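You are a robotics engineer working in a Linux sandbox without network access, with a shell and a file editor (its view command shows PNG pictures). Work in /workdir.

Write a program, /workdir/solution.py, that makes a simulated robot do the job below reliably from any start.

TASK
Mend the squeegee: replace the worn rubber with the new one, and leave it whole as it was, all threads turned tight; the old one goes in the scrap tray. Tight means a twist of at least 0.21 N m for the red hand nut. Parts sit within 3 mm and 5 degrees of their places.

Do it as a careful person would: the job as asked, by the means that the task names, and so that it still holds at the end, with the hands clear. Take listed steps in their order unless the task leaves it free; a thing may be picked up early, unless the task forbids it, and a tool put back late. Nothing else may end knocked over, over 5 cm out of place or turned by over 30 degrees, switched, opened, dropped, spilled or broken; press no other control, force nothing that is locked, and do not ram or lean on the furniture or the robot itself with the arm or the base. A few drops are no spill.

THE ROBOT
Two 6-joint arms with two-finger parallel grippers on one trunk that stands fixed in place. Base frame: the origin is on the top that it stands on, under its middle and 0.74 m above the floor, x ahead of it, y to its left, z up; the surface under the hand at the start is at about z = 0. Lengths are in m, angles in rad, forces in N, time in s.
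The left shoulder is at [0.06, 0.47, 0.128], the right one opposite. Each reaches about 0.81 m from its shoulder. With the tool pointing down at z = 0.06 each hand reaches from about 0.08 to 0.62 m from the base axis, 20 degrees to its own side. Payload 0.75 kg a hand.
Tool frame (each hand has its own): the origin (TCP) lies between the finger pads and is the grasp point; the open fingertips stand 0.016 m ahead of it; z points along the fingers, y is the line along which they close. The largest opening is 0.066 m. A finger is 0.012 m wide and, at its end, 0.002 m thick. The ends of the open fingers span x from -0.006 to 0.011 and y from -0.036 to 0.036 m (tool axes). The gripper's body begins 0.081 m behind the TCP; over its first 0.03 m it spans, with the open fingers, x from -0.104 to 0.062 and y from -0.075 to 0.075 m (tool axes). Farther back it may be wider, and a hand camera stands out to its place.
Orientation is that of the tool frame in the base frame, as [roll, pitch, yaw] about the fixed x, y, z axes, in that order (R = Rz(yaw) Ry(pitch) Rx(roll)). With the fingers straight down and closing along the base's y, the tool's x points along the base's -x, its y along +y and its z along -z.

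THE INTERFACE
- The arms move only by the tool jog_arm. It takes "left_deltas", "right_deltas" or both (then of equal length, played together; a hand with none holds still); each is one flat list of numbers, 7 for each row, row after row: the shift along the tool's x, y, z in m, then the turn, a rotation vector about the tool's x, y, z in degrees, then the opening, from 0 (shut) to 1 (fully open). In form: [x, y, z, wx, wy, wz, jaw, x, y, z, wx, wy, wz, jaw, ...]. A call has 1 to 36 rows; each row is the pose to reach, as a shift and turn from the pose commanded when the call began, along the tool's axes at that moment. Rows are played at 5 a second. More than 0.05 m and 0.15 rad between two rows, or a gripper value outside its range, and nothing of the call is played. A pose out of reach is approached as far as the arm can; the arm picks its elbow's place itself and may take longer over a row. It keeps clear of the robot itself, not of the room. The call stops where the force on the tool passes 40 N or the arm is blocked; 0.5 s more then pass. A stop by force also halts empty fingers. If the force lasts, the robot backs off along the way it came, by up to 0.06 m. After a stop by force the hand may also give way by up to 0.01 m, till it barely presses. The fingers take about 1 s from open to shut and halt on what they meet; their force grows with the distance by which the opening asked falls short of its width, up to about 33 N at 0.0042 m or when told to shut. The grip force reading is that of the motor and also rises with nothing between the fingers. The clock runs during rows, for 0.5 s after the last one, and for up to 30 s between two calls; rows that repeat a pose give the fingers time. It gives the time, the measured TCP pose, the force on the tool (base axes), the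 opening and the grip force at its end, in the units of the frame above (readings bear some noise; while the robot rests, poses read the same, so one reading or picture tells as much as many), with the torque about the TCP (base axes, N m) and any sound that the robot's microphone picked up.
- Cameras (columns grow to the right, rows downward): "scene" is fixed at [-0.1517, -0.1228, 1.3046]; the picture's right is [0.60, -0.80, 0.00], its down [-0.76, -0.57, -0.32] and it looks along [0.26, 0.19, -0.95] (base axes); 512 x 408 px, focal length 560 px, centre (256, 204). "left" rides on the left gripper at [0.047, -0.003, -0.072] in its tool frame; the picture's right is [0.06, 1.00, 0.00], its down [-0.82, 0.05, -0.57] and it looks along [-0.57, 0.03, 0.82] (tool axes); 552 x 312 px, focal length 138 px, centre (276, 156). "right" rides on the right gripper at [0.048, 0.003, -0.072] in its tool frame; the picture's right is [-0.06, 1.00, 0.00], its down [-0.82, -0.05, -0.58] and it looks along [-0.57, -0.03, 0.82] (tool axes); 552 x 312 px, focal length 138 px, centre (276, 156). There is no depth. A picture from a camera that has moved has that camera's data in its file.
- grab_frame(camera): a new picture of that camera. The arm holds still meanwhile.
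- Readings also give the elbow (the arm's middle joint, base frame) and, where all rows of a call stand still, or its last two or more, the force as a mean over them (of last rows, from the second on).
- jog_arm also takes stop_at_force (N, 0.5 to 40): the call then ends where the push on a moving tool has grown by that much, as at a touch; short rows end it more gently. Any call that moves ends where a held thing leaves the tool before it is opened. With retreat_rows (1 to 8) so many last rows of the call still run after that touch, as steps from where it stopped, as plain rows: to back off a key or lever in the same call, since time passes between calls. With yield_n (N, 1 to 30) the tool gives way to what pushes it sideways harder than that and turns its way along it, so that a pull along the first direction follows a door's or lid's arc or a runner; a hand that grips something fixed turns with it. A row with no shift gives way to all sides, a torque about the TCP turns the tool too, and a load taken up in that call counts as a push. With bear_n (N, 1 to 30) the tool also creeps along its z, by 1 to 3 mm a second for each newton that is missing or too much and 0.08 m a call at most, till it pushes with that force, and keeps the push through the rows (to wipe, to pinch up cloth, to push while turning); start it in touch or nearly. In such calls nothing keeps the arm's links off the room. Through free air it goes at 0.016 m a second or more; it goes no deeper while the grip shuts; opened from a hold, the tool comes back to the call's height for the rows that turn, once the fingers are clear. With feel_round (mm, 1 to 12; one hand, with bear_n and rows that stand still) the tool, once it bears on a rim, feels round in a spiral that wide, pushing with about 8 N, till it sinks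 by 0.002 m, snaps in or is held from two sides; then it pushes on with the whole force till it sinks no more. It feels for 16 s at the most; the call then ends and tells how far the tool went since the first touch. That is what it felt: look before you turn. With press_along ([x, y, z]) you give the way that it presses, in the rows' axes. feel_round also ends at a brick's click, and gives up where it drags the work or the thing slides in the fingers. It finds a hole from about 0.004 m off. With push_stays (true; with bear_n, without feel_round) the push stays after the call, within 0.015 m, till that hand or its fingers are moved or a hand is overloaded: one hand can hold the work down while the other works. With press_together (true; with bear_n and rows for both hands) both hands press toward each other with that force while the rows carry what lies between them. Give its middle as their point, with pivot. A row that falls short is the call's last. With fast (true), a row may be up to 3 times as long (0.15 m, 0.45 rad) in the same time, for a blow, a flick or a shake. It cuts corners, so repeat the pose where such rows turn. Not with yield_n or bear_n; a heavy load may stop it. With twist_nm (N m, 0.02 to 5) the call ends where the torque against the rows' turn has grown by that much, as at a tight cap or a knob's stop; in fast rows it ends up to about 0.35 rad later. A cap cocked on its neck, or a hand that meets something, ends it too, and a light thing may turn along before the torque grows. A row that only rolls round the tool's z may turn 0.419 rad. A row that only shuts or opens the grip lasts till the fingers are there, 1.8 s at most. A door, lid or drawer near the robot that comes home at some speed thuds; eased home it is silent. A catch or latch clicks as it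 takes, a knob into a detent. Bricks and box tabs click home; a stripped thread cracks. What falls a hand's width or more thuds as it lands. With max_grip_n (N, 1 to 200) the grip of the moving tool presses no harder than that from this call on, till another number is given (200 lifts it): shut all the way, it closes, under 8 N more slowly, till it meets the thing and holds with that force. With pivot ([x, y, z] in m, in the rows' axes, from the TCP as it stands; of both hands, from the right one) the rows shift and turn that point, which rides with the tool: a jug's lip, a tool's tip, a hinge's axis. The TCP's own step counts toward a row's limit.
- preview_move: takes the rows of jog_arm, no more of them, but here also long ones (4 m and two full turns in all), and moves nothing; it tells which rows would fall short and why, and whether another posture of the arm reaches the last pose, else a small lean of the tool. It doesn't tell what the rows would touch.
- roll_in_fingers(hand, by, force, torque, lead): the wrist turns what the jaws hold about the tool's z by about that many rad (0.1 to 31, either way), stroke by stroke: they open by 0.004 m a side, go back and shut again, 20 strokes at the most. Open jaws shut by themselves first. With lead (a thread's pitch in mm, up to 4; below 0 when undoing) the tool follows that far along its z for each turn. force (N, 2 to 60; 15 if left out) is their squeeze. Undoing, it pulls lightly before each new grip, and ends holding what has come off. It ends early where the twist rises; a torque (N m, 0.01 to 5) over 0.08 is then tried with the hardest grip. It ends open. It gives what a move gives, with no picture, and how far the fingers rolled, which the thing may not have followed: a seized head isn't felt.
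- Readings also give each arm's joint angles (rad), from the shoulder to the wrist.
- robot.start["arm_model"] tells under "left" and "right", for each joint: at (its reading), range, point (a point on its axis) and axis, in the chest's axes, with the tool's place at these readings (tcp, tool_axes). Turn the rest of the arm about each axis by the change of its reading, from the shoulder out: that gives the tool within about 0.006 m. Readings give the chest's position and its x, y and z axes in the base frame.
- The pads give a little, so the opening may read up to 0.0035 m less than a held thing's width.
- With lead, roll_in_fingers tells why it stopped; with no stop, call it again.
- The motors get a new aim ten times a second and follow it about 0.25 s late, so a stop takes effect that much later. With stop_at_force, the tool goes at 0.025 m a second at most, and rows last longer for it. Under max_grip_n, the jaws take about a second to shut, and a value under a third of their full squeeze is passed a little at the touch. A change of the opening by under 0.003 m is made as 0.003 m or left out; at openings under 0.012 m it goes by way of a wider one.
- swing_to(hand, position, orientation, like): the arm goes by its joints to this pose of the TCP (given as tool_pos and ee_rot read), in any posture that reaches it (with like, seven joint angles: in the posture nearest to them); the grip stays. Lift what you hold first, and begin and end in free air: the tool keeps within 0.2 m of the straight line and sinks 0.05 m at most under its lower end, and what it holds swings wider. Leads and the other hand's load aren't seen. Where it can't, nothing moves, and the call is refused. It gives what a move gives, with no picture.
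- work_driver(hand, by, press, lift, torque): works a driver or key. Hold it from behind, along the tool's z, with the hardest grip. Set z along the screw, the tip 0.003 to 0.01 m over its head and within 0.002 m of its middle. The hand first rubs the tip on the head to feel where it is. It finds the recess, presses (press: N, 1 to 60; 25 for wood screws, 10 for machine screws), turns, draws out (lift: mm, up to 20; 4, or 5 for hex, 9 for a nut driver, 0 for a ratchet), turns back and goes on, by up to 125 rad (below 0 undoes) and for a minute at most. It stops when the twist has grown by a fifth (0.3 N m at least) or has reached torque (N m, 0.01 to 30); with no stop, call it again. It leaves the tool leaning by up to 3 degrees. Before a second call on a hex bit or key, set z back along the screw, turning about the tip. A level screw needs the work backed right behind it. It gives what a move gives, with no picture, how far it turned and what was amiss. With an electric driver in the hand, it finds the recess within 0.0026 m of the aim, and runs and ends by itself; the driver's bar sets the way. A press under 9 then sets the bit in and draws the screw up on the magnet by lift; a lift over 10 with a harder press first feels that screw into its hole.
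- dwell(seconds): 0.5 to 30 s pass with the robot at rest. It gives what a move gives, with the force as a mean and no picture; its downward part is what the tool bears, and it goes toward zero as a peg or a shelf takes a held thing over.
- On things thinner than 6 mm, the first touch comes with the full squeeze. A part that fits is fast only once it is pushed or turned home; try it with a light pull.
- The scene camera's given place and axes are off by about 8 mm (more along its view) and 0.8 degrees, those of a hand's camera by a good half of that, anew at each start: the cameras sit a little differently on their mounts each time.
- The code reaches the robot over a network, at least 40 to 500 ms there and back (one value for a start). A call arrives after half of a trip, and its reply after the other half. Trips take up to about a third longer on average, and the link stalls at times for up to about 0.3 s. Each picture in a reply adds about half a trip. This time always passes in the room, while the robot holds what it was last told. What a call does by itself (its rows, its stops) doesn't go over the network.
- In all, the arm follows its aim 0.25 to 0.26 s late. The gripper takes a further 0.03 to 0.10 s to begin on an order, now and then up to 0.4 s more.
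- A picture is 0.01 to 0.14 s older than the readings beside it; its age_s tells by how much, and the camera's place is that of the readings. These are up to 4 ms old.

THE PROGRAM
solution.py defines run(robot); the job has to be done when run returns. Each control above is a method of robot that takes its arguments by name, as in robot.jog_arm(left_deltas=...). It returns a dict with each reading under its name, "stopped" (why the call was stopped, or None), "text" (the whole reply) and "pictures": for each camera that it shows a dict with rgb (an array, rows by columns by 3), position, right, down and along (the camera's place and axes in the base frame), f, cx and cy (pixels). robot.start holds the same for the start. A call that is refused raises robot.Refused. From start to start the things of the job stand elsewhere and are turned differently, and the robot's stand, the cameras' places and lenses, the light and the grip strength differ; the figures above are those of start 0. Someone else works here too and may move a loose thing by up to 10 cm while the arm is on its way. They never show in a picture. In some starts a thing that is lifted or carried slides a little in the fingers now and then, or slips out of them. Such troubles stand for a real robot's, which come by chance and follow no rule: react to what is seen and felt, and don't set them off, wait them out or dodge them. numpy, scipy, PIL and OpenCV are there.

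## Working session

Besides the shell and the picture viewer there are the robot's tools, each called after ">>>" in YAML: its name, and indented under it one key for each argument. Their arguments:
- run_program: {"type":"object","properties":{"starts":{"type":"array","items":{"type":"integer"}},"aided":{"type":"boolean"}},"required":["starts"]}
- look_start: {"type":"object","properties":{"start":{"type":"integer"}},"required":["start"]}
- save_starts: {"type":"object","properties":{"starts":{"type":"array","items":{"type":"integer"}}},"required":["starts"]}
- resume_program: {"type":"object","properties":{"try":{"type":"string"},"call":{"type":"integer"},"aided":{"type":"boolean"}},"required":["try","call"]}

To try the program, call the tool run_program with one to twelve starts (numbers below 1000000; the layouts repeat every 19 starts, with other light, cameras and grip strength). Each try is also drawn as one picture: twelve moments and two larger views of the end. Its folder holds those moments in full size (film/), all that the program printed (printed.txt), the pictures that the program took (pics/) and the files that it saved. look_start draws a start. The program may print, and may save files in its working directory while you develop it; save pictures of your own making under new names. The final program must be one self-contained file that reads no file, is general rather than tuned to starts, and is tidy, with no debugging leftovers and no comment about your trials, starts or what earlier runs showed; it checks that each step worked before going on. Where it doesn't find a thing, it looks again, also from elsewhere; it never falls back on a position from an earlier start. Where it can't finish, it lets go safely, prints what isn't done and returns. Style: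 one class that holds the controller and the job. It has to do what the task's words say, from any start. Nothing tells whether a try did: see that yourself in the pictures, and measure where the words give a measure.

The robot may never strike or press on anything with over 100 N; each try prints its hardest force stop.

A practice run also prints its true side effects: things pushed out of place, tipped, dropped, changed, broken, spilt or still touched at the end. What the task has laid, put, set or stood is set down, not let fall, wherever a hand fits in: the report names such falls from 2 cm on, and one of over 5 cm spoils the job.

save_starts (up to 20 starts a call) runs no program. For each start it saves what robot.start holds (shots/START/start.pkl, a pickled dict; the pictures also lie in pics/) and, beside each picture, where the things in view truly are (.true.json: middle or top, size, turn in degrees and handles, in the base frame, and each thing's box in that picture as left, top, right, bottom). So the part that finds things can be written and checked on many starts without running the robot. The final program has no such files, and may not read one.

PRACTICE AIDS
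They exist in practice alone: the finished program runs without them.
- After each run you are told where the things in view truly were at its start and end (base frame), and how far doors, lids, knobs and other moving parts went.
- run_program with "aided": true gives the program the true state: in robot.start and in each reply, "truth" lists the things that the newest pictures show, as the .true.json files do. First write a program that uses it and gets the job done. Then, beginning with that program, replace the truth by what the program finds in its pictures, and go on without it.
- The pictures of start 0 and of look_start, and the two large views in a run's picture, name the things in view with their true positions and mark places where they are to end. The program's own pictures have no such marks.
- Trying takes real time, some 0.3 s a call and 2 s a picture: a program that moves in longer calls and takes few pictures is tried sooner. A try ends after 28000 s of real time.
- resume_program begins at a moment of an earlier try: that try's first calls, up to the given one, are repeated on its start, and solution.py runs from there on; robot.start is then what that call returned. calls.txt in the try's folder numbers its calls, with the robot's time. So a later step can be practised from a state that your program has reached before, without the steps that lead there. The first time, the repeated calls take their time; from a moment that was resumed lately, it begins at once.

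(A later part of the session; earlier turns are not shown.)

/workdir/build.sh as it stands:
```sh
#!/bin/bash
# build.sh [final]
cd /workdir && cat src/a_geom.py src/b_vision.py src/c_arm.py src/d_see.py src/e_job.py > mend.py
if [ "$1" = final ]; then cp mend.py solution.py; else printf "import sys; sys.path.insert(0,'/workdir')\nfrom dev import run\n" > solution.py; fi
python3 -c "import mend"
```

```bash
cd /workdir && cat src/d_see.py
```

```text
    # Seeing

    def picture(self):
        return self.robot.grab_frame(camera=self.arm.name)['pictures'][self.arm.name]

    def calibrate(self):
        """Finds where the camera sits on the hand from the open fingers, which stay dark in all its pictures."""
        greys = [self.robot.start['pictures'][self.arm.name]['rgb'].mean(2)]
        self.jaws(OPEN)
        for x, y, yaw in ((.3, .3, 0), (.25, .2, -1), (.3, .4, .5), (.3, .25, -.5)):
            self.travel(downward(x, y * self.arm.side, .25, yaw * self.arm.side))
            picture = self.picture()
            greys.append(picture['rgb'].mean(2))
            if len(greys) > 2 and self.fit_mount(picture, np.max(greys, 0).astype(np.float32)):
                return
        raise RuntimeError(f'the {self.arm.name} camera does not show its fingers')

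    def fit_mount(self, picture, grey):
        axes = Rotation.from_matrix(np.transpose([picture[key] for key in ('right', 'down', 'along')])).as_matrix()
        given = inv(self.read_pose()) @ pose(picture['position'], axes)
        marks = [(a + t * (b - a), b - a, -side if k else side) for side in (1, -1)
                 for k, (a, b) in enumerate((FINGER_EDGES + (0, self.reading('width') / 2, 0)) * (1, side, 1))
                 for t in (np.linspace(.3, .7, 3) if k == 1 else np.linspace(.12, .92, 14))]
        points, ways, outward = map(np.array, zip(*marks))

        def pixels(motion=np.zeros(6), shift=0):
            return project(dict(T=nudged(given, motion), f=picture['f'], c=(picture['cx'], picture['cy'])), points + shift)

        tangent = pixels(shift=ways * 1e-3) - pixels()
        normal = tangent[:, ::-1] * (1, -1) * (outward / size(tangent))[:, None]
        shifts = np.mgrid[-14:15:2, -10:11:2, -14:15:2].reshape(3, -1).T * MM
        tried, soft = pixels(shift=-shifts[:, None]), cv2.GaussianBlur(grey, (0, 0), 1.5)
        contrast = (sample(soft, tried + 3 * normal) - sample(soft, tried - 3 * normal)).sum(1)
        motion = np.r_[shifts[contrast.argmax()], 0, 0, 0]
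        for reach in (7, 4, 3):
            offsets = np.arange(-reach, reach + .01, .25)
            line = sample(grey, pixels(motion)[:, None] + offsets[:, None] * normal[:, None])
            rise = line[:, 8:] - line[:, :-8]
            weight = np.clip(rise - rise.max(1)[:, None] / 2, 0, None) + 1e-9
            edge, clear = pixels(motion) + normal * (weight @ offsets[4:-4] / weight.sum(1))[:, None], rise.max(1) > 30
            motion = least_squares(lambda m: np.r_[((pixels(m) - edge) * normal).sum(1) * clear / .3, m / .006],
                                   motion, loss='soft_l1', x_scale=1e-3).x
        self.arm.mount = nudged(given, motion)
        self.arm.blind = cv2.dilate((grey < .55 * np.percentile(grey, 80)).astype(np.float32), np.ones((5, 5)))
        return np.mean(clear & (abs(((pixels(motion) - edge) * normal).sum(1)) < .5)) > .8

    def snap(self):
        """A new view. The farther the hand has come, the less of its last wobble is left."""
        picture, arm = self.picture(), self.arm
        keep = np.exp(-.1 - size(gap(self.read_pose(), arm.eye) * (1, 1, 1, .05, .05, .05)) / .08)
        arm.eye, wobble = self.read_pose(), arm.first + np.arange(9, 15)
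        self.error[wobble] *= keep
        self.doubt[wobble] *= keep
        self.doubt[:, wobble] *= keep
        self.doubt[wobble, wobble] += (1 - keep ** 2) * WOBBLE ** 2
        return dict(T=self.tool() @ arm.mount, f=picture['f'], c=np.array([picture['cx'], picture['cy']]),
                    rgb=picture['rgb'].astype(np.float32), blind=arm.blind)

    def place(self, name):
        return self.tool() @ self.at[name] if name == self.held else self.at[name]

    def solids(self, name):
        """A thing's model; rubber gives in the grip."""
        if name == self.gripped and 'rubber' in name:
            return rubber(MARKS[name][0], self.reading('width') / MM + .5)
        return SHAPES[name]

    def match(self, view, loose, guesses=()):
        """Fits the known and the guessed things to a view, and tells for each what share of its edges is there."""
        tool, H = self.tool(), self.error_map(self.arm, self.joints())
        places = {name: self.place(name) for name in self.at} | dict(guesses)
        loose = {'cradle': leeway(0), self.held: SLIDE / 8} | loose
        bodies = [dict(T=T, solids=self.solids(name), held=name == self.held, leeway=loose.get(name, leeway(.8, .4)),
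                       axes=(tool if name == self.held else T)[:3, :3]) for name, T in places.items()]
        hand = dict(T=tool, solids=fingers(self.reading('width')), held=True, leeway=leeway(0), axes=np.eye(3))
        found = fit(dict(view, T=tool @ self.arm.mount), bodies + [hand], H @ self.doubt @ H.T, tool[:3, 3])
        result = SimpleNamespace(found=found, H=H, places=places, loose=loose,
                                 share=dict.fromkeys(places, 0), sure=dict.fromkeys(places, 0))
        for k, name in enumerate(places if found else ()):
            good, lengthwise = (found[key][found['who'] == k] for key in ('good', 'lengthwise'))
            places[name] = found['bodies'][k]['T']
            result.share[name] = good.sum() / (len(good) + 4)
            result.sure[name] = min(good[part].sum() / (part.sum() + 2) for part in (lengthwise, ~lengthwise))
        return result

    def adopt(self, result):
        """Learns the hand's error and the things' places from a match."""
        if max(result.share.values()) < .4:
            return
        before = result.H @ self.doubt @ result.H.T
        gain = self.doubt @ result.H.T @ np.linalg.inv(before)
        self.error = self.error + gain @ result.found['error']
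        self.doubt = self.doubt + gain @ (result.found['covariance'] - before) @ gain.T
        for name, T in result.places.items():
            if result.share[name] > (.4 if name in result.loose else .7):
                self.at[name] = inv(self.tool()) @ T if name == self.held else T

    def look(self, loose=()):
        result = self.match(self.snap(), dict(loose))
        self.adopt(result)
        return result

    def lookout(self, point, height, yaw=None):
        """Brings the camera over a point, or as near to it as is easy; if asked, with its wide way along a thing."""
        out = point[:2] - self.arm.foot
        point = self.arm.foot + out * np.clip(size(out) + .02, .2, .5) / size(out)
        point[0] = np.clip(point[0], .14, FAR + height / 3)
        goal = self.facing(point, height)
        if yaw is not None:
            goal = downward(*point, height, heading(goal) + (yaw - heading(goal) + np.pi / 2) % np.pi - np.pi / 2)
        self.travel(goal)

    def find_squeegee(self):
        """Finds the squeegee with the working hand, and learns from it how that hand errs."""
        seats = {'cradle': np.eye(4), 'handle': np.eye(4)} | {name: T for name, T in SEATS.items() if name != 'new rubber'}
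        for x, y in ((.25, .05), (.3, .2), (.18, -.1), (.35, 0), (.2, .3)):
            self.lookout(np.array([x, y * self.arm.side]), .24)
            view, state, tries = self.snap(), (self.error, self.doubt, self.anchor), []
            for seen in [T for guess in search(view, 'handle', 0) for T in (guess, turned('handle', guess))]:
                cradle = self.at.get('cradle', seen)
                if 'cradle' not in self.at:
                    self.anchor, self.doubt = seen[:3, 3], self.doubt + np.diag(np.r_[np.zeros(30), .03, .03, .1] ** 2)
                H = self.error_map(self.arm, self.joints())
                H[:3] += np.cross(H[3:].T, seen[:3, 3] - self.tool()[:3, 3]).T
                self.observe(H[[0, 1, 5]], gap(cradle, seen)[[0, 1, 5]], np.diag([.004, .004, 3 * DEG]) ** 2)
                result = self.match(view, {}, {name: cradle @ T for name, T in seats.items()})
                if abs(gap(cradle, seen)[5]) < 20 * DEG:
                    merit = np.mean([result.share[name] for name in ('cradle', 'worn rubber', *NUTS)])
                    tries.append((merit, result, (self.error, self.doubt, self.anchor)))
                self.error, self.doubt, self.anchor = state
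            merit, result, state = max(tries, key=lambda t: t[0], default=(0, None, None))
            if merit > .45:
                self.error, self.doubt, self.anchor = state
                self.at = result.places | self.at
                self.adopt(result)
                break
        else:
            raise RuntimeError('the squeegee is nowhere to be seen')
        near = apply(self.at['cradle'], np.array([.02, .03 * self.arm.side, 0]))
        self.lookout(near, .17)
        self.look()
        over = lifted(self.tool(), -.04)
        for roll in (-1, 1):
            self.travel(over @ flat(0, 0, 0, roll))
            result = self.look()
        if result.share['cradle'] < .5:
            raise RuntimeError('the squeegee does not look as expected')

    def identify(self, name, T, height):
        """Looks down on a pose with the nearer hand. Gives the best match for the thing, there or where its colour shows."""
        self.use(self.nearest_arm(T[:3, 3]))
        if self.arm.jaw < 1:
            self.rise()
            self.jaws(OPEN)
        self.lookout(T[:3, 3], height, None if name in NUTS and height < .2 else heading(T))
        view = self.snap()
        best = self.match(view, {name: leeway(2, 1)}, {name: self.lost.get(name, T)})
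        if best.sure[name] < .7:
            twins = [pose for other, pose in self.at.items() if SHAPES[other] is SHAPES[name]]
            for guess in search(view, name, 0):
                if all(size(gap(guess, twin)[:2]) > .02 for twin in twins):
                    for way in [guess] + [turned(name, guess)] * (name == 'new rubber'):
                        result = self.match(view, {name: leeway(4, 0 if name in NUTS else 3)}, {name: way})
                        best = max(best, result, key=lambda match: match.sure[name] + match.share[name])
        return best

    def confirm(self, name, T):
        """Tells whether a thing shows clearly from close by, at or near this pose."""
        for height in (.16, .19):
            self.lost[name] = T
            result = self.identify(name, T, height)
            if result.share[name] < .35:
                return False
            if result.sure[name] > .55 and size(gap(result.places[name], T)[:2]) < .05:
                self.adopt(result)
                del self.lost[name]
                return True
            T = result.places[name]
        return False

    def find(self, name):
        """Looks for a thing where it was last seen, then sweeps the table from there on."""
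        last = self.at.pop(name, self.lost.get(name))
        if last is not None and self.confirm(name, last):
            return
        stops = [flat(.27, y * side, 0, np.pi / 2) for y in (.07, .25, .43) for side in (1, -1)]
        stops.sort(key=lambda stop: size(gap(stop, self.tool() if last is None else last)[:2]))
        for stop in [last] * (last is not None) + stops:
            hint = self.identify(name, stop, .26)
            if hint.share[name] > .35 and self.confirm(name, hint.places[name]):
                return
        raise RuntimeError(f'the {name} is nowhere to be seen')
```

```bash
cd /workdir && cat src/e_job.py
```

```text
    # Planning

    def room(self, points, name):
        """How far these points keep, seen from above, from the robot's posts and from all things but the named one."""
        gaps = [size(points[:, :2] - centre).min() - radius for centre, radius in POSTS]
        for other, T in [*self.at.items(), *self.booked.items()]:
            if other not in (name, self.held):
                local = apply(inv(T), points)[:, :2]
                gaps.append(size(local - np.clip(local, *BOUNDS[other][:, :2])).min())
        return min(gaps)

    def free_spot(self, name, arms):
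        """The handiest place on the bare table that these arms reach."""
        here, (low, high) = self.place(name), BOUNDS[name]
        footprint = np.array(list(product(np.linspace(low[0], high[0], 3), np.linspace(low[1], high[1], 11), [0])))
        spots = []
        for x, y in product(np.arange(.06, FAR, .02), np.arange(-.44, .45, .02)):
            if all(.2 < size((x, y) - arm.foot) < .54 for arm in arms):
                for yaw in [0] if name in NUTS else np.radians([0, 30, -30, 60, -60, 90]):
                    points = apply(flat(x, y, 0, yaw), footprint)
                    room = self.room(points, name)
                    if room > .008 and points[:, 0].max() < FAR:
                        cramped = 5 * max(0, .055 - room) + 20 * max(0, .028 - room) + 3 * max(0, .16 - np.hypot(x, y))
                        spots.append((size((x, y) - here[:2, 3]) + .1 * abs(yaw) + cramped, x, y, 0, yaw))
        if not spots:
            raise RuntimeError(f'the table has no room for the {name}')
        return flat(*min(spots)[1:])

    def strain(self, arm, T):
        """How awkward a tool pose is for an arm."""
        try:
            angles = self.posture(arm, T)
            self.posture(arm, lifted(T, CRUISE - T[2, 3]))
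        except RuntimeError:
            return np.inf
        body = apply(T, HAND_BODY)
        room = min(min(size(body[:, :2] - centre).min() - radius for centre, radius in POSTS),
                   (FAR + .03 + .6 * body[:, 2] - body[:, 0]).min())
        return (.1 * abs(angles[5]) + 20 * max(0, abs(angles[5]) - 2.8) + 4 * max(0, 1 - angles[2])
                + 40 * max(0, .04 - room) + 2 * size(T[:2, 2]))

    @staticmethod
    def likes(name, T):
        """The poses that come to the same for a thing, by its symmetry."""
        if name in NUTS:
            return [turned(name, T, angle) for angle in np.arange(6) * 60 * DEG]
        return [T] if name == 'new rubber' else [T, turned(name, T)]

    def plan(self, name, goal):
        """The arm and the grasp (the tool's pose in the thing's frame) that serve best at both ends, if any does."""
        middle, tips = (np.zeros(3), .0057) if name in NUTS else (TIP, .002)
        best = (np.inf, None, None)
        for lean in np.radians([0, 12, -12, 22, -22]):
            if best[0] < .8 + 4 * abs(lean):
                break
            for arm, yaw in product(self.arms, np.radians(np.arange(0, 360, 45) if name in NUTS else [90, -90])):
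                grasp = (downward(MARKS[name][1][0], 0, tips + .008 * abs(lean), yaw, lean) @ pose((-middle[0], 0, -TIP[2])))
                source = self.at[name] @ grasp
                reach = np.ptp(BOUNDS[name][:, 0]) / 2 + .005
                cost = self.strain(arm, source) + 50 * max(0, .015 - self.room(apply(source, TIP + [(0, reach, 0), (0, -reach, 0)]), name))
                if cost < best[0]:
                    cost += min(self.strain(arm, T @ grasp) for T in self.likes(name, goal))
                    best = min(best, (cost, arm, grasp), key=lambda option: option[0])
        return best[1:]

    # Handling

    def height(self, name):
        """How far a part is above its place on the handle."""
        return (inv(self.at['handle'] @ SEATS[name]) @ self.place(name))[2, 3]

    def on_studs(self, name):
        if name not in self.at:
            return False
        seats = [SEATS[nut] for nut in NUTS] if name in NUTS else [SEATS[name]]
        return any(size(miss[:2]) < .004 and -.003 < miss[2] < .012 and size(miss[3:]) < 5 * DEG + np.pi / 5 * (name in NUTS)
                   for seat in seats for T in self.likes(name, self.at['handle'] @ seat) for miss in [gap(self.place(name), T)])

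    def opening(self, name):
        return min(OPEN, np.ptp(BOUNDS[name][:, 0]) + .014)

    def close_on(self, name):
        self.jaws(0, max_grip_n=200)
        if not self.grips(name):
            self.jaws(self.opening(name))
            raise RuntimeError(f'the fingers missed the {name}')
        self.gripped = name

    def take(self, name):
        """Lifts what the fingers have closed on; off the studs in short steps, watching that the handle stays down."""
        threaded, start = self.on_studs(name), self.tool()
        way = STUD_TOP + .004 - self.at[name][2, 3]
        self.at[name], self.held = inv(start) @ self.at[name], name
        for k, height in enumerate(np.arange(.005, way + .005, .005) if threaded else ()):
            self.step(lifted(start, height))
            if k % 3 == 0 and self.match(self.snap(), {'handle': leeway(1, .5, 3, 2)}).places['handle'][2, 3] > .0025:
                self.sink(start)
                self.release()
                raise RuntimeError(f'the {name} sticks on the studs')
        self.rise()

    def release(self):
        name, T = self.held, self.place(self.held)
        self.at[name], self.held = T, None
        self.jaws(min(self.opening(name), .06))

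    def pick(self, name, goal):
        """Takes a thing up so that it can be put at the goal. Tells False where no arm can do both."""
        for _ in range(4):
            if not self.on_studs(name):
                self.find(name)
            arm, grasp = self.plan(name, goal)
            if arm is None:
                return False
            self.use(arm)
            self.travel(self.at[name] @ grasp)
            self.jaws(OPEN)
            if self.still_there(name):
                self.jaws(self.opening(name))
                self.settle(lifted(self.at[name] @ grasp, .022), .0015)
                if self.still_there(name):
                    break
        else:
            raise RuntimeError(f'the {name} is not where it seemed')
        if self.sink(self.at[name] @ grasp, stride=.005) > .003:
            raise RuntimeError(f'the fingers met something beside the {name}')
        self.look()
        self.settle(self.at[name] @ grasp, .0012)
        self.close_on(name)
        self.look({name: leeway(1.5, 1)})
        self.take(name)
        return True

    def still_there(self, name):
        result = self.look({name: leeway(2, 1)})
        return result.share[name] > .4 if self.on_studs(name) else result.sure[name] > .45

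    def check_grasp(self):
        """Sees how the held thing sits in the fingers now."""
        view, results = self.snap(), []
        for scale in (1, 1, 2, 3):
            results.append(self.match(view, {self.held: SLIDE * scale}))
            best = max(results, key=lambda result: result.sure[self.held])
            if best.sure[self.held] > .9 - .1 * len(results):
                self.adopt(best)
                return best
        raise RuntimeError(f'the {self.held} cannot be made out in the fingers')

    def put(self, base, seat, rim=0.0):
        """Sets the held thing down at a seat on the base, past studs or walls whose rim is this far above that seat."""
        name = self.held
        seat = min(self.likes(name, seat), key=lambda T: self.strain(self.arm, self.at[base] @ T @ inv(self.at[name])))

        def goal():
            return self.at[base] @ seat @ inv(self.at[name])

        for k in range(7):
            self.travel(goal()) if k == 0 else self.step(lifted(goal(), rim + .012))
            if self.check_grasp().share[base] < .5 and base == 'tray':
                raise RuntimeError('the tray is not where it was')
            aside = flat(np.cos(2.4 * k) * MM, np.sin(2.4 * k) * MM, 0) if k > 1 else np.eye(4)
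            self.settle(lifted(goal(), rim + .007), .0015)
            self.check_grasp()
            self.settle(lifted(aside @ goal(), rim + .004), .0008 if base == 'handle' else .002)
            if rim > .008:
                if self.sink(lifted(aside @ goal(), rim - .004)) > .002 or self.sink(lifted(goal(), .003), stride=.004) > .002:
                    continue
            if self.sink(aside @ goal(), depth=.003) < .002:
                break
            if base == 'cradle':
                raise RuntimeError(f'something lies under the {name}')
        else:
            raise RuntimeError(f'the {name} does not go into its place')
        self.release()
        T = self.at[name]
        self.at[name] = flat(T[0, 3], T[1, 3], (self.at[base] @ seat)[2, 3], heading(T))

    def lay(self, spot):
        self.put('cradle', inv(self.at['cradle']) @ spot)
        self.rise()

    def bring(self, name, base, seat, rim):
        """Takes a thing to its seat; by way of the table if it has to change hands."""
        if not self.pick(name, self.at[base] @ seat):
            spot = self.free_spot(name, self.arms)
            if self.pick(name, spot):
                self.lay(spot)
            if not self.pick(name, self.at[base] @ seat):
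                raise RuntimeError(f'the {name} is out of reach')
        self.put(base, seat, rim)

    # The nuts

    def clasp(self, nut, wrist):
        """Winds the wrist to this angle with the fingers open, and grips a nut on its stud squarely."""
        if size(gap(self.tool(), self.at[nut])[:2]) > .01 or self.tool()[2, 3] > CRUISE - .01:
            self.use(self.nearest_arm(self.at[nut][:3, 3]))
            self.travel(self.facing(self.at[nut][:3, 3], CRUISE))
        self.jaws(self.opening(nut))
        self.roll(wrist)
        self.see_nut(nut)
        goal = downward(*self.at[nut][:3, 3] + (0, 0, .018), heading(self.tool()))
        if self.tool()[2, 3] > goal[2, 3] + .008:
            self.settle(lifted(goal, .015), .0015)
            self.sink(goal, stride=.005)
            self.see_nut(nut)
            goal[:3, 3] = self.at[nut][:3, 3] + (0, 0, .018)
        self.settle(goal)
        self.close_on(nut)

    def see_nut(self, nut):
        if self.look({nut: leeway(1, z=1.5)}).share[nut] < .4 or not self.on_studs(nut):
            self.lost[nut] = self.at.pop(nut)
            raise RuntimeError(f'the {nut} is not on its stud')
        return self.height(nut)

    def unscrew(self, nut):
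        """Turns a nut till it is through its thread and lifts it off."""
        to_go = THREAD - self.height(nut) + PITCH / 3
        for _ in range(14):
            self.clasp(nut, -WRIST)
            to_go += PITCH * self.roll(WRIST, PITCH) / (2 * np.pi)
            if self.see_nut(nut) > THREAD - .0015 and to_go < 0:
                return self.take(nut)
        raise RuntimeError(f'the {nut} does not come off')

    def screw(self, nut):
        """Runs a nut down its stud and tightens it."""
        drags = [.15]
        for _ in range(16):
            self.clasp(nut, WRIST)
            height = self.height(nut)
            if height > THREAD - .002:
                self.sink(self.tool(), depth=.003, stride=.0015)
            pace = .4 if height > 2 * PITCH else .1
            for wrist in (-WRIST,) if pace > .1 else (0, -WRIST):
                self.roll(wrist, PITCH, pace, twist_nm=.15)
                if self.now['stopped'] or self.reading('moment')[2] > np.median(drags) + .2:
                    twist = self.tighten(np.median(drags))
                    if twist > 1.2 * TIGHT:
                        self.jaws(self.opening(nut))
                        if self.see_nut(nut) < .0015:
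                            return
                        self.unscrew(nut)
                        raise RuntimeError(f'the {nut} jammed above the bar')
                else:
                    drags.append(self.reading('moment')[2])
        raise RuntimeError(f'the {nut} does not get tight')

    def tighten(self, drag):
        """Turns on in small steps while the twist grows. Gives the twist reached, beyond the wrist's own drag."""
        twists = [0]
        while twists[-1] < 1.7 * TIGHT and len(twists) < 16 and self.joints()[5] > -WRIST - .05:
            self.roll(self.joints()[5] - .05)
            twists.append(self.reading('moment')[2] - drag)
        return max(twists)

    # The job

    def survey(self):
        """Tunes each hand on the squeegee, and then puts the frame where both of them have it."""
        self.at = {}
        for arm in self.arms:
            self.use(arm)
            self.calibrate()
            self.find_squeegee()
        back = nudged(np.eye(4), -np.r_[self.error[30:32], 0, 0, 0, self.error[32]], self.anchor)
        self.at = {name: back @ T for name, T in self.at.items()}
        self.error[30:] = 0

    def make_room(self):
        for name in ('new rubber', 'tray'):
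            self.find(name)
        self.booked['clamp bar'] = self.free_spot('clamp bar', [self.nearest_arm(self.at['handle'][:3, 3])])

    def take_off(self, name):
        """Takes a nut or the bar off the studs and sets it aside."""
        if name in self.lost:
            self.find(name)
            if self.at[name][2, 3] < .002 and self.room(self.at[name][None, :3, 3], name) > .03:
                return
        spot = self.free_spot(name, [self.nearest_arm(self.at[name][:3, 3])])
        if name in NUTS and self.on_studs(name):
            self.unscrew(name)
        elif not self.pick(name, spot):
            raise RuntimeError(f'the {name} is out of reach')
        self.lay(spot)
        self.booked.pop(name, None)

    def scrap(self, name):
        self.find('tray')
        seat = flat(-MARKS[name][1][0], 0, TRAY_FLOOR)
        self.bring(name, 'tray', seat, BOUNDS['tray'][1, 2] - TRAY_FLOOR)
        self.rise()

    def put_on(self, name):
        """Puts a part on the studs; a nut is then screwed tight."""
        if not self.on_studs(name):
            seat = lifted(SEATS[name], THREAD - .0003) if name in NUTS else SEATS[name]
            self.bring(name, 'handle', seat, STUD_TOP - seat[2, 3])
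        if name in NUTS:
            self.screw(name)
        self.rise()
        result = self.look({name: leeway(1.5, 1, 1.5, 1)})
        if result.share[name] < .4 or not self.on_studs(name) or self.height(name) > .002:
            self.lost[name] = self.at.pop(name)
            raise RuntimeError(f'the {name} does not sit in its place')

    def let_go(self):
        """Gets the hand free and clear, setting down what it holds."""
        if self.held:
            name = self.held
            spot = self.free_spot(name, [self.arm])
            goal = min((T @ inv(self.at[name]) for T in self.likes(name, spot)), key=lambda T: self.strain(self.arm, T))
            self.travel(goal)
            self.sink(goal, depth=.01, stride=.003)
            self.release()
            self.lost[name] = self.at.pop(name)
        elif self.arm.jaw == 0:
            self.jaws(min(OPEN, self.reading('width') + .012))
        self.rise()

    def persist(self, step, *names):
        """Does a step, and begins it anew when it goes wrong. Tells whether it got done."""
        for _ in range(6):
            try:
                self.let_go()
                step(*names)
                return True
            except (RuntimeError, self.robot.Refused) as trouble:
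                print(f'{step.__name__.replace("_", " ")} {" ".join(names)}: {trouble}')
        return False

    def withdraw(self):
        self.park()

    def mend(self):
        steps = [(self.survey,), (self.make_room,), *[(self.take_off, name) for name in (*NUTS, 'clamp bar')], (self.scrap, 'worn rubber'),
                 *[(self.put_on, name) for name in ('new rubber', 'clamp bar', *NUTS)]]
        while steps and self.persist(*steps[0]):
            steps.pop(0)
        self.persist(self.withdraw)
        undone = [' '.join([step.__name__.replace('_', ' '), *names]) for step, *names in steps]
        print('Not done: ' + ', '.join(undone) + '.' if undone else 'The squeegee is mended.')


def run(robot):
    Mender(robot).mend()
```

```bash
cd /workdir && cat dev.py replay.py sub.py
```

```text
import pickle, time, traceback, sys, os
import mend
from mend import *
np.set_printoptions(suppress=True,linewidth=200,precision=1)
TRUE={'new rubber':'new rubber','worn rubber':'worn rubber','clamp bar':'clamp bar','left nut':'red hand nut','right nut':'red hand nut','tray':'scrap tray','handle':'squeegee handle'}
def draw(view,e,sc=2):
    im=cv2.resize(view['rgb'].clip(0,255).astype(np.uint8)[:,:,::-1],None,fx=sc,fy=sc,interpolation=cv2.INTER_CUBIC)
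    if e is not None:
        for u,g in zip(e['pixel'],e['good']): cv2.circle(im,tuple(((u*sc-.5)*8).astype(int)),10,(0,255,0) if g else (255,0,255),-1,cv2.LINE_AA,3)
    return im
def show(g): return '%s %s'%((g[:3]*1000).round(1),np.degrees(g[3:]).round(1))
class Proxy:
    def __init__(s,r): s.r=r; s.start=r.start; s.Refused=r.Refused; s.n=0; s.truth=None
    def jog_arm(s,**k):
        s.n+=1; o=s.r.jog_arm(**k)
        if o['stopped']: print('  #%d STOP'%s.n,o['stopped'][:110])
        for l in o['text'].split('\n'):
            if 'sound' in l or 'heard' in l or 'microph' in l: print('  #%d'%s.n,l)
        return o
    def grab_frame(s,**k):
        s.n+=1; o=s.r.grab_frame(**k); s.truth=o.get('truth'); return o
class Dev(Mender):
    def __init__(s,robot):
        super().__init__(Proxy(robot)); s.k=0; s.log=[]
    def state(s): return {k:v for k,v in s.__dict__.items() if k not in('robot','log')}
    def snap(s):
        v=super().snap(); s.k+=1; s.j=0; s.view=v
        st=s.state(); st['now']={k:x for k,x in st['now'].items() if k not in('pictures','truth')}; st['view']=dict(v,rgb=v['rgb'].astype(np.uint8),blind=None); st['truth']=s.robot.truth; st['n']=s.robot.n
        st['arms']=[SimpleNamespace(**dict(a.__dict__,blind=None if a.blind is None else np.packbits(a.blind>.5))) for a in s.arms]; st['arm']=s.arms.index(s.arm); st['chest']=s.robot.start['chest position']
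        pickle.dump(st,open('s%03d.pkl'%s.k,'wb'))
        return v
    def match(s,view,loose,guesses=()):
        r=super().match(view,loose,guesses); s.j+=1
        who=sys._getframe(1).f_code.co_name; who=sys._getframe(2).f_code.co_name if who=='look' else who
        print('  #%d v%03d.%d %s %s %s'%(s.robot.n,s.k,s.j,s.arm.name[0],who,show(r.found['error']) if r.found else None),' '.join('%s %.2f/%.2f'%(n[:4]+n[-1],r.share[n],r.sure[n]) for n in r.share if r.share[n] or n in loose))
        return r
    def fit_mount(s,*a):
        r=super().fit_mount(*a); print('mount',r,(s.arm.mount[:3,3]*1000)); return r
    def sink(s,goal,*a,**k):
        r=super().sink(goal,*a,**k); print('  #%d sink left %.1f'%(s.robot.n,r*1000),show(gap(s.tool(),goal)),s.reading('ft_force')); return r
    def tighten(s,drag):
        n=s.robot.n; r=super().tighten(drag); print('  #%d TIGHTEN drag %.2f twist %.2f last %.2f steps %d'%(s.robot.n,drag,r,s.reading('moment')[2]-drag,s.robot.n-n)); return r
    def see_nut(s,nut):
        r=super().see_nut(nut); print('    height %.1f'%(r*1000),s.reading('moment')[2]); return r
    def plan(s,name,goal):
        a,g=super().plan(name,goal); print('  plan',name,a and (a.name,np.degrees(heading(g)).round(),np.degrees(np.arcsin(g[2,0])).round())); return a,g
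    def find(s,name,*a):
        super().find(name,*a); s.tell(name)
    def check_grasp(s):
        G=s.at[s.held]; r=super().check_grasp(); d=gap(s.at[s.held],G)
        if size(d[:3])>.002 or size(d[3:])>.04: print('  #%d SLID'%s.robot.n,s.held,show(d))
        return r
    def tell(s,name):
        if name not in s.at: return
        T=s.place(name); c=apply(T,BOUNDS[name].mean(0)); tr=[t for t in s.robot.truth or [] if t['name']==TRUE[name] and 'centre' in t]
        t=min(tr,key=lambda t:size(c-t['centre'])) if tr else None
        print('  AT',name,c*1000,np.degrees(heading(T)).round(),t and ('true',t['centre'],t['yaw'],t['tilt']))
    def persist(s,step,*names):
        def wrapped(*n):
            print('#%d t=%.0f STEP'%(s.robot.n,s.now['t']),step.__name__,*n)
            try: step(*n)
            except Exception as e:
                print('  #%d t=%.0f FAIL'%(s.robot.n,s.now['t']),[f.name for f in traceback.extract_tb(e.__traceback__)][1:]); raise
            for x in n: s.tell(x)
        wrapped.__name__='TROUBLE '+step.__name__
        return super().persist(wrapped,*names)
def run(robot):
    out=sys.stdout; f=open('dev.txt','w',buffering=1); sys.stdout=f
    try: Dev(robot).mend()
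    finally:
        sys.stdout=out; f.close()
        for l in open('dev.txt'):
            if l.startswith(('TROUBLE','Not done','The sq')) or 'TIGHTEN' in l or 'SLID' in l: print(l.strip()[:150])
import sys,glob; sys.path.insert(0,'/workdir')
from dev import *
def load(run,k):
    d=glob.glob('/workdir/runs/%s*'%run)[0] if '/' not in run else run
    st=pickle.load(open('%s/s%03d.pkl'%(d,k),'rb')); m=Mender.__new__(Mender); m.__dict__.update(st)
    for a in m.arms:
        if a.blind is not None: a.blind=np.unpackbits(a.blind).reshape(312,552).astype(np.float32)
    m.arm=m.arms[m.arm]; m.robot=SimpleNamespace(start={'chest position':st['chest']})
    m.view=dict(m.view,rgb=m.view['rgb'].astype(np.float32),blind=m.arm.blind); m.snap=lambda:m.view
    return m
def sheet(ims,out,cols=2,labels=None):
    ims=list(ims)
    for i,l in zip(ims,labels or []): cv2.putText(i,l,(4,i.shape[0]-6),0,.55,(255,0,255),1,cv2.LINE_AA)
    while len(ims)%cols: ims.append(ims[0]*0)
    cv2.imwrite(out,np.vstack([np.hstack(ims[i:i+cols]) for i in range(0,len(ims),cols)]))
if __name__=='__main__':
    ims=[];labels=[]; sc=float(sys.argv[1]); cols=int(sys.argv[2])
    for a in sys.argv[3:]:
        run,k,*name=a.split(':'); m=load(run,int(k)); g={}
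        if name and name[0]=='raw': ims.append(draw(m.view,None,sc)); labels.append(a); continue
        if name:
            n=[x for x in SHAPES if x.startswith(name[0])][0]; c=search(m.view,n,0); print(n,[(T[:2,3]*1000,np.degrees(heading(T)).round()) for T in c]); g={n:c[0]} if c else {}
        r=m.match(m.view,({m.held:SLIDE} if m.held else {})|{n:leeway(4,3) for n in g},g); print(a,m.n,{n:(round(float(r.share[n]),2),round(float(r.sure[n]),2)) for n in r.share if r.share[n]})
        ims.append(draw(m.view,r.found,sc)); labels.append(a)
    sheet(ims,'/workdir/tmp/v.png',cols,labels)
def sub(f,a,b):
    f='/workdir/src/'+{'a':'a_geom','b':'b_vision','c':'c_arm','d':'d_see','e':'e_job'}[f]+'.py' if len(f)==1 else f
    s=open(f).read(); assert s.count(a)==1,(f,a,s.count(a)); open(f,'w').write(s.replace(a,b))
def between(f,a,b,new):
    f='/workdir/src/'+{'a':'a_geom','b':'b_vision','c':'c_arm','d':'d_see','e':'e_job'}[f]+'.py' if len(f)==1 else f
    s=open(f).read(); assert s.count(a)==1,(f,a,s.count(a)); i=s.index(a); j=s.index(b,i+1) if b else len(s); open(f,'w').write(s[:i]+new+s[j:])
```

```bash
cd /workdir && cat solution.py | head -40; ./build.sh; cat solution.py; ls runs | tail -12; cat runs/022*/printed.txt | head -40
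```

```text
import sys; sys.path.insert(0,'/workdir')
from mend import *
def run(robot):
    s=robot.start; print({k:v for k,v in s.items() if k not in('pictures','truth','arm_model','text')}); print(s['text'][:1500])
    for d in (.003,.006):
        o=robot.jog_arm(right_deltas=[0,0,d,0,0,0,.66]*2); print(o['text'][:900],'\n')
    o=robot.preview_move(right_deltas=[0,0,.01,0,0,0,.66]); print(o)
    o=robot.preview_move(right_deltas=[0,0,-.01,0,0,0,.66, 0,.03,0,0,0,0,.66, 0,-.03,0,0,0,0,.66]); print(o)
import sys; sys.path.insert(0,'/workdir')
from dev import run
019_start1
020_start1
020_start2
020_start3
020_start4
021_start1
021_start2
021_start3
021_start4
021_start5
021_start6
022_start1
{'stopped': None, 't': 682.7, 'left_tool_pos': [0.2893, 0.38, 0.2562], 'left_ee_rot': [-3.14, 0.051, -3.131], 'left_ft_force': [-0.1, 0.1, -0.6], 'left_moment': [0.02, -0.03, -0.02], 'left_width': 0.0602, 'left_grasp_force': 0.1, 'left_joint angles': [0.389, -0.4, 0.0, 1.878, -0.019, 1.618, 0.398], 'left_elbow': [0.0028, 0.493, 0.4281], 'right_tool_pos': [0.0918, 0.0034, 0.0292], 'right_ee_rot': [-3.129, -0.007, -1.478], 'right_ft_force': [-0.8, 2.4, 3.6], 'right_moment': [-0.11, 0.03, 0.07], 'right_width': 0.0439, 'right_grasp_force': 0.0, 'right_joint angles': [1.51, 0.534, 0.0, 1.475, -0.016, 1.138, -0.148], 'right_elbow': [0.073, -0.2669, 0.356], "right joints allow a turn about the tool's z of": [3.142, 0.0], 'chest position': [0.0, -0.0, 0.1279], 'chest axes': [[1.0, 0.0, 0.0], [0.0, 1.0, 0.0], [0.0, 0.0, 1.0]]}
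t: 682.7
left_tool_pos: [0.2893, 0.38, 0.2562]
left_ee_rot: [-3.14, 0.051, -3.131]
left_ft_force: [-0.1, 0.1, -0.6]
left_moment: [0.02, -0.03, -0.02]
left_width: 0.0602
left_grasp_force: 0.1
left_joint angles: [0.389, -0.4, 0.0, 1.878, -0.019, 1.618, 0.398]
left_elbow: [0.0028, 0.493, 0.4281]
right_tool_pos: [0.0918, 0.0034, 0.0292]
right_ee_rot: [-3.129, -0.007, -1.478]
right_ft_force: [-0.8, 2.4, 3.6]
right_moment: [-0.11, 0.03, 0.07]
right_width: 0.0439
right_grasp_force: 0.0
right_joint angles: [1.51, 0.534, 0.0, 1.475, -0.016, 1.138, -0.148]
right_elbow: [0.073, -0.2669, 0.356]
right joints allow a turn about the tool's z of: [3.142, 0.0]
chest position: [0.0, -0.0, 0.1279]
chest axes: [[1.0, 0.0, 0.0], [0.0, 1.0, 0.0], [0.0, 0.0, 1.0]]
t: 683.9
left_tool_pos: [0.2893, 0.38, 0.2562]
left_ee_rot: [-3.14, 0.051, -3.131]
left_ft_force: [0.3, -0.2, -0.8]
left_moment: [0.0, 0.02, -0.01]
left_width: 0.0602
left_grasp_force: 0.2
left_joint angles: [0.389, -0.4, 0.0, 1.878, -0.019, 1.618, 0.398]
left_elbow: [0.0028, 0.493, 0.4281]
right_tool_pos: [0.0918, 0.0034, 0.0278]
right_ee_rot: [-3.129, -0.007, -1.478]
right_ft_force: [0.4, 3.0, 2.9]
right_moment: [-0.13, 0.04, 0.08]
right_width: 0.0439
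right_grasp_force: 0.1
right_joint angles: [1.51, 0.536, 0.0, 1.477, -0.016, 1.134, -0.148]
right_elbow: [0.0731, -0.266, 0.356]
right joints allow a turn about the tool's z of: [2.793, 0.0]
chest position: [0.0, -0.0, 0.1279]
```

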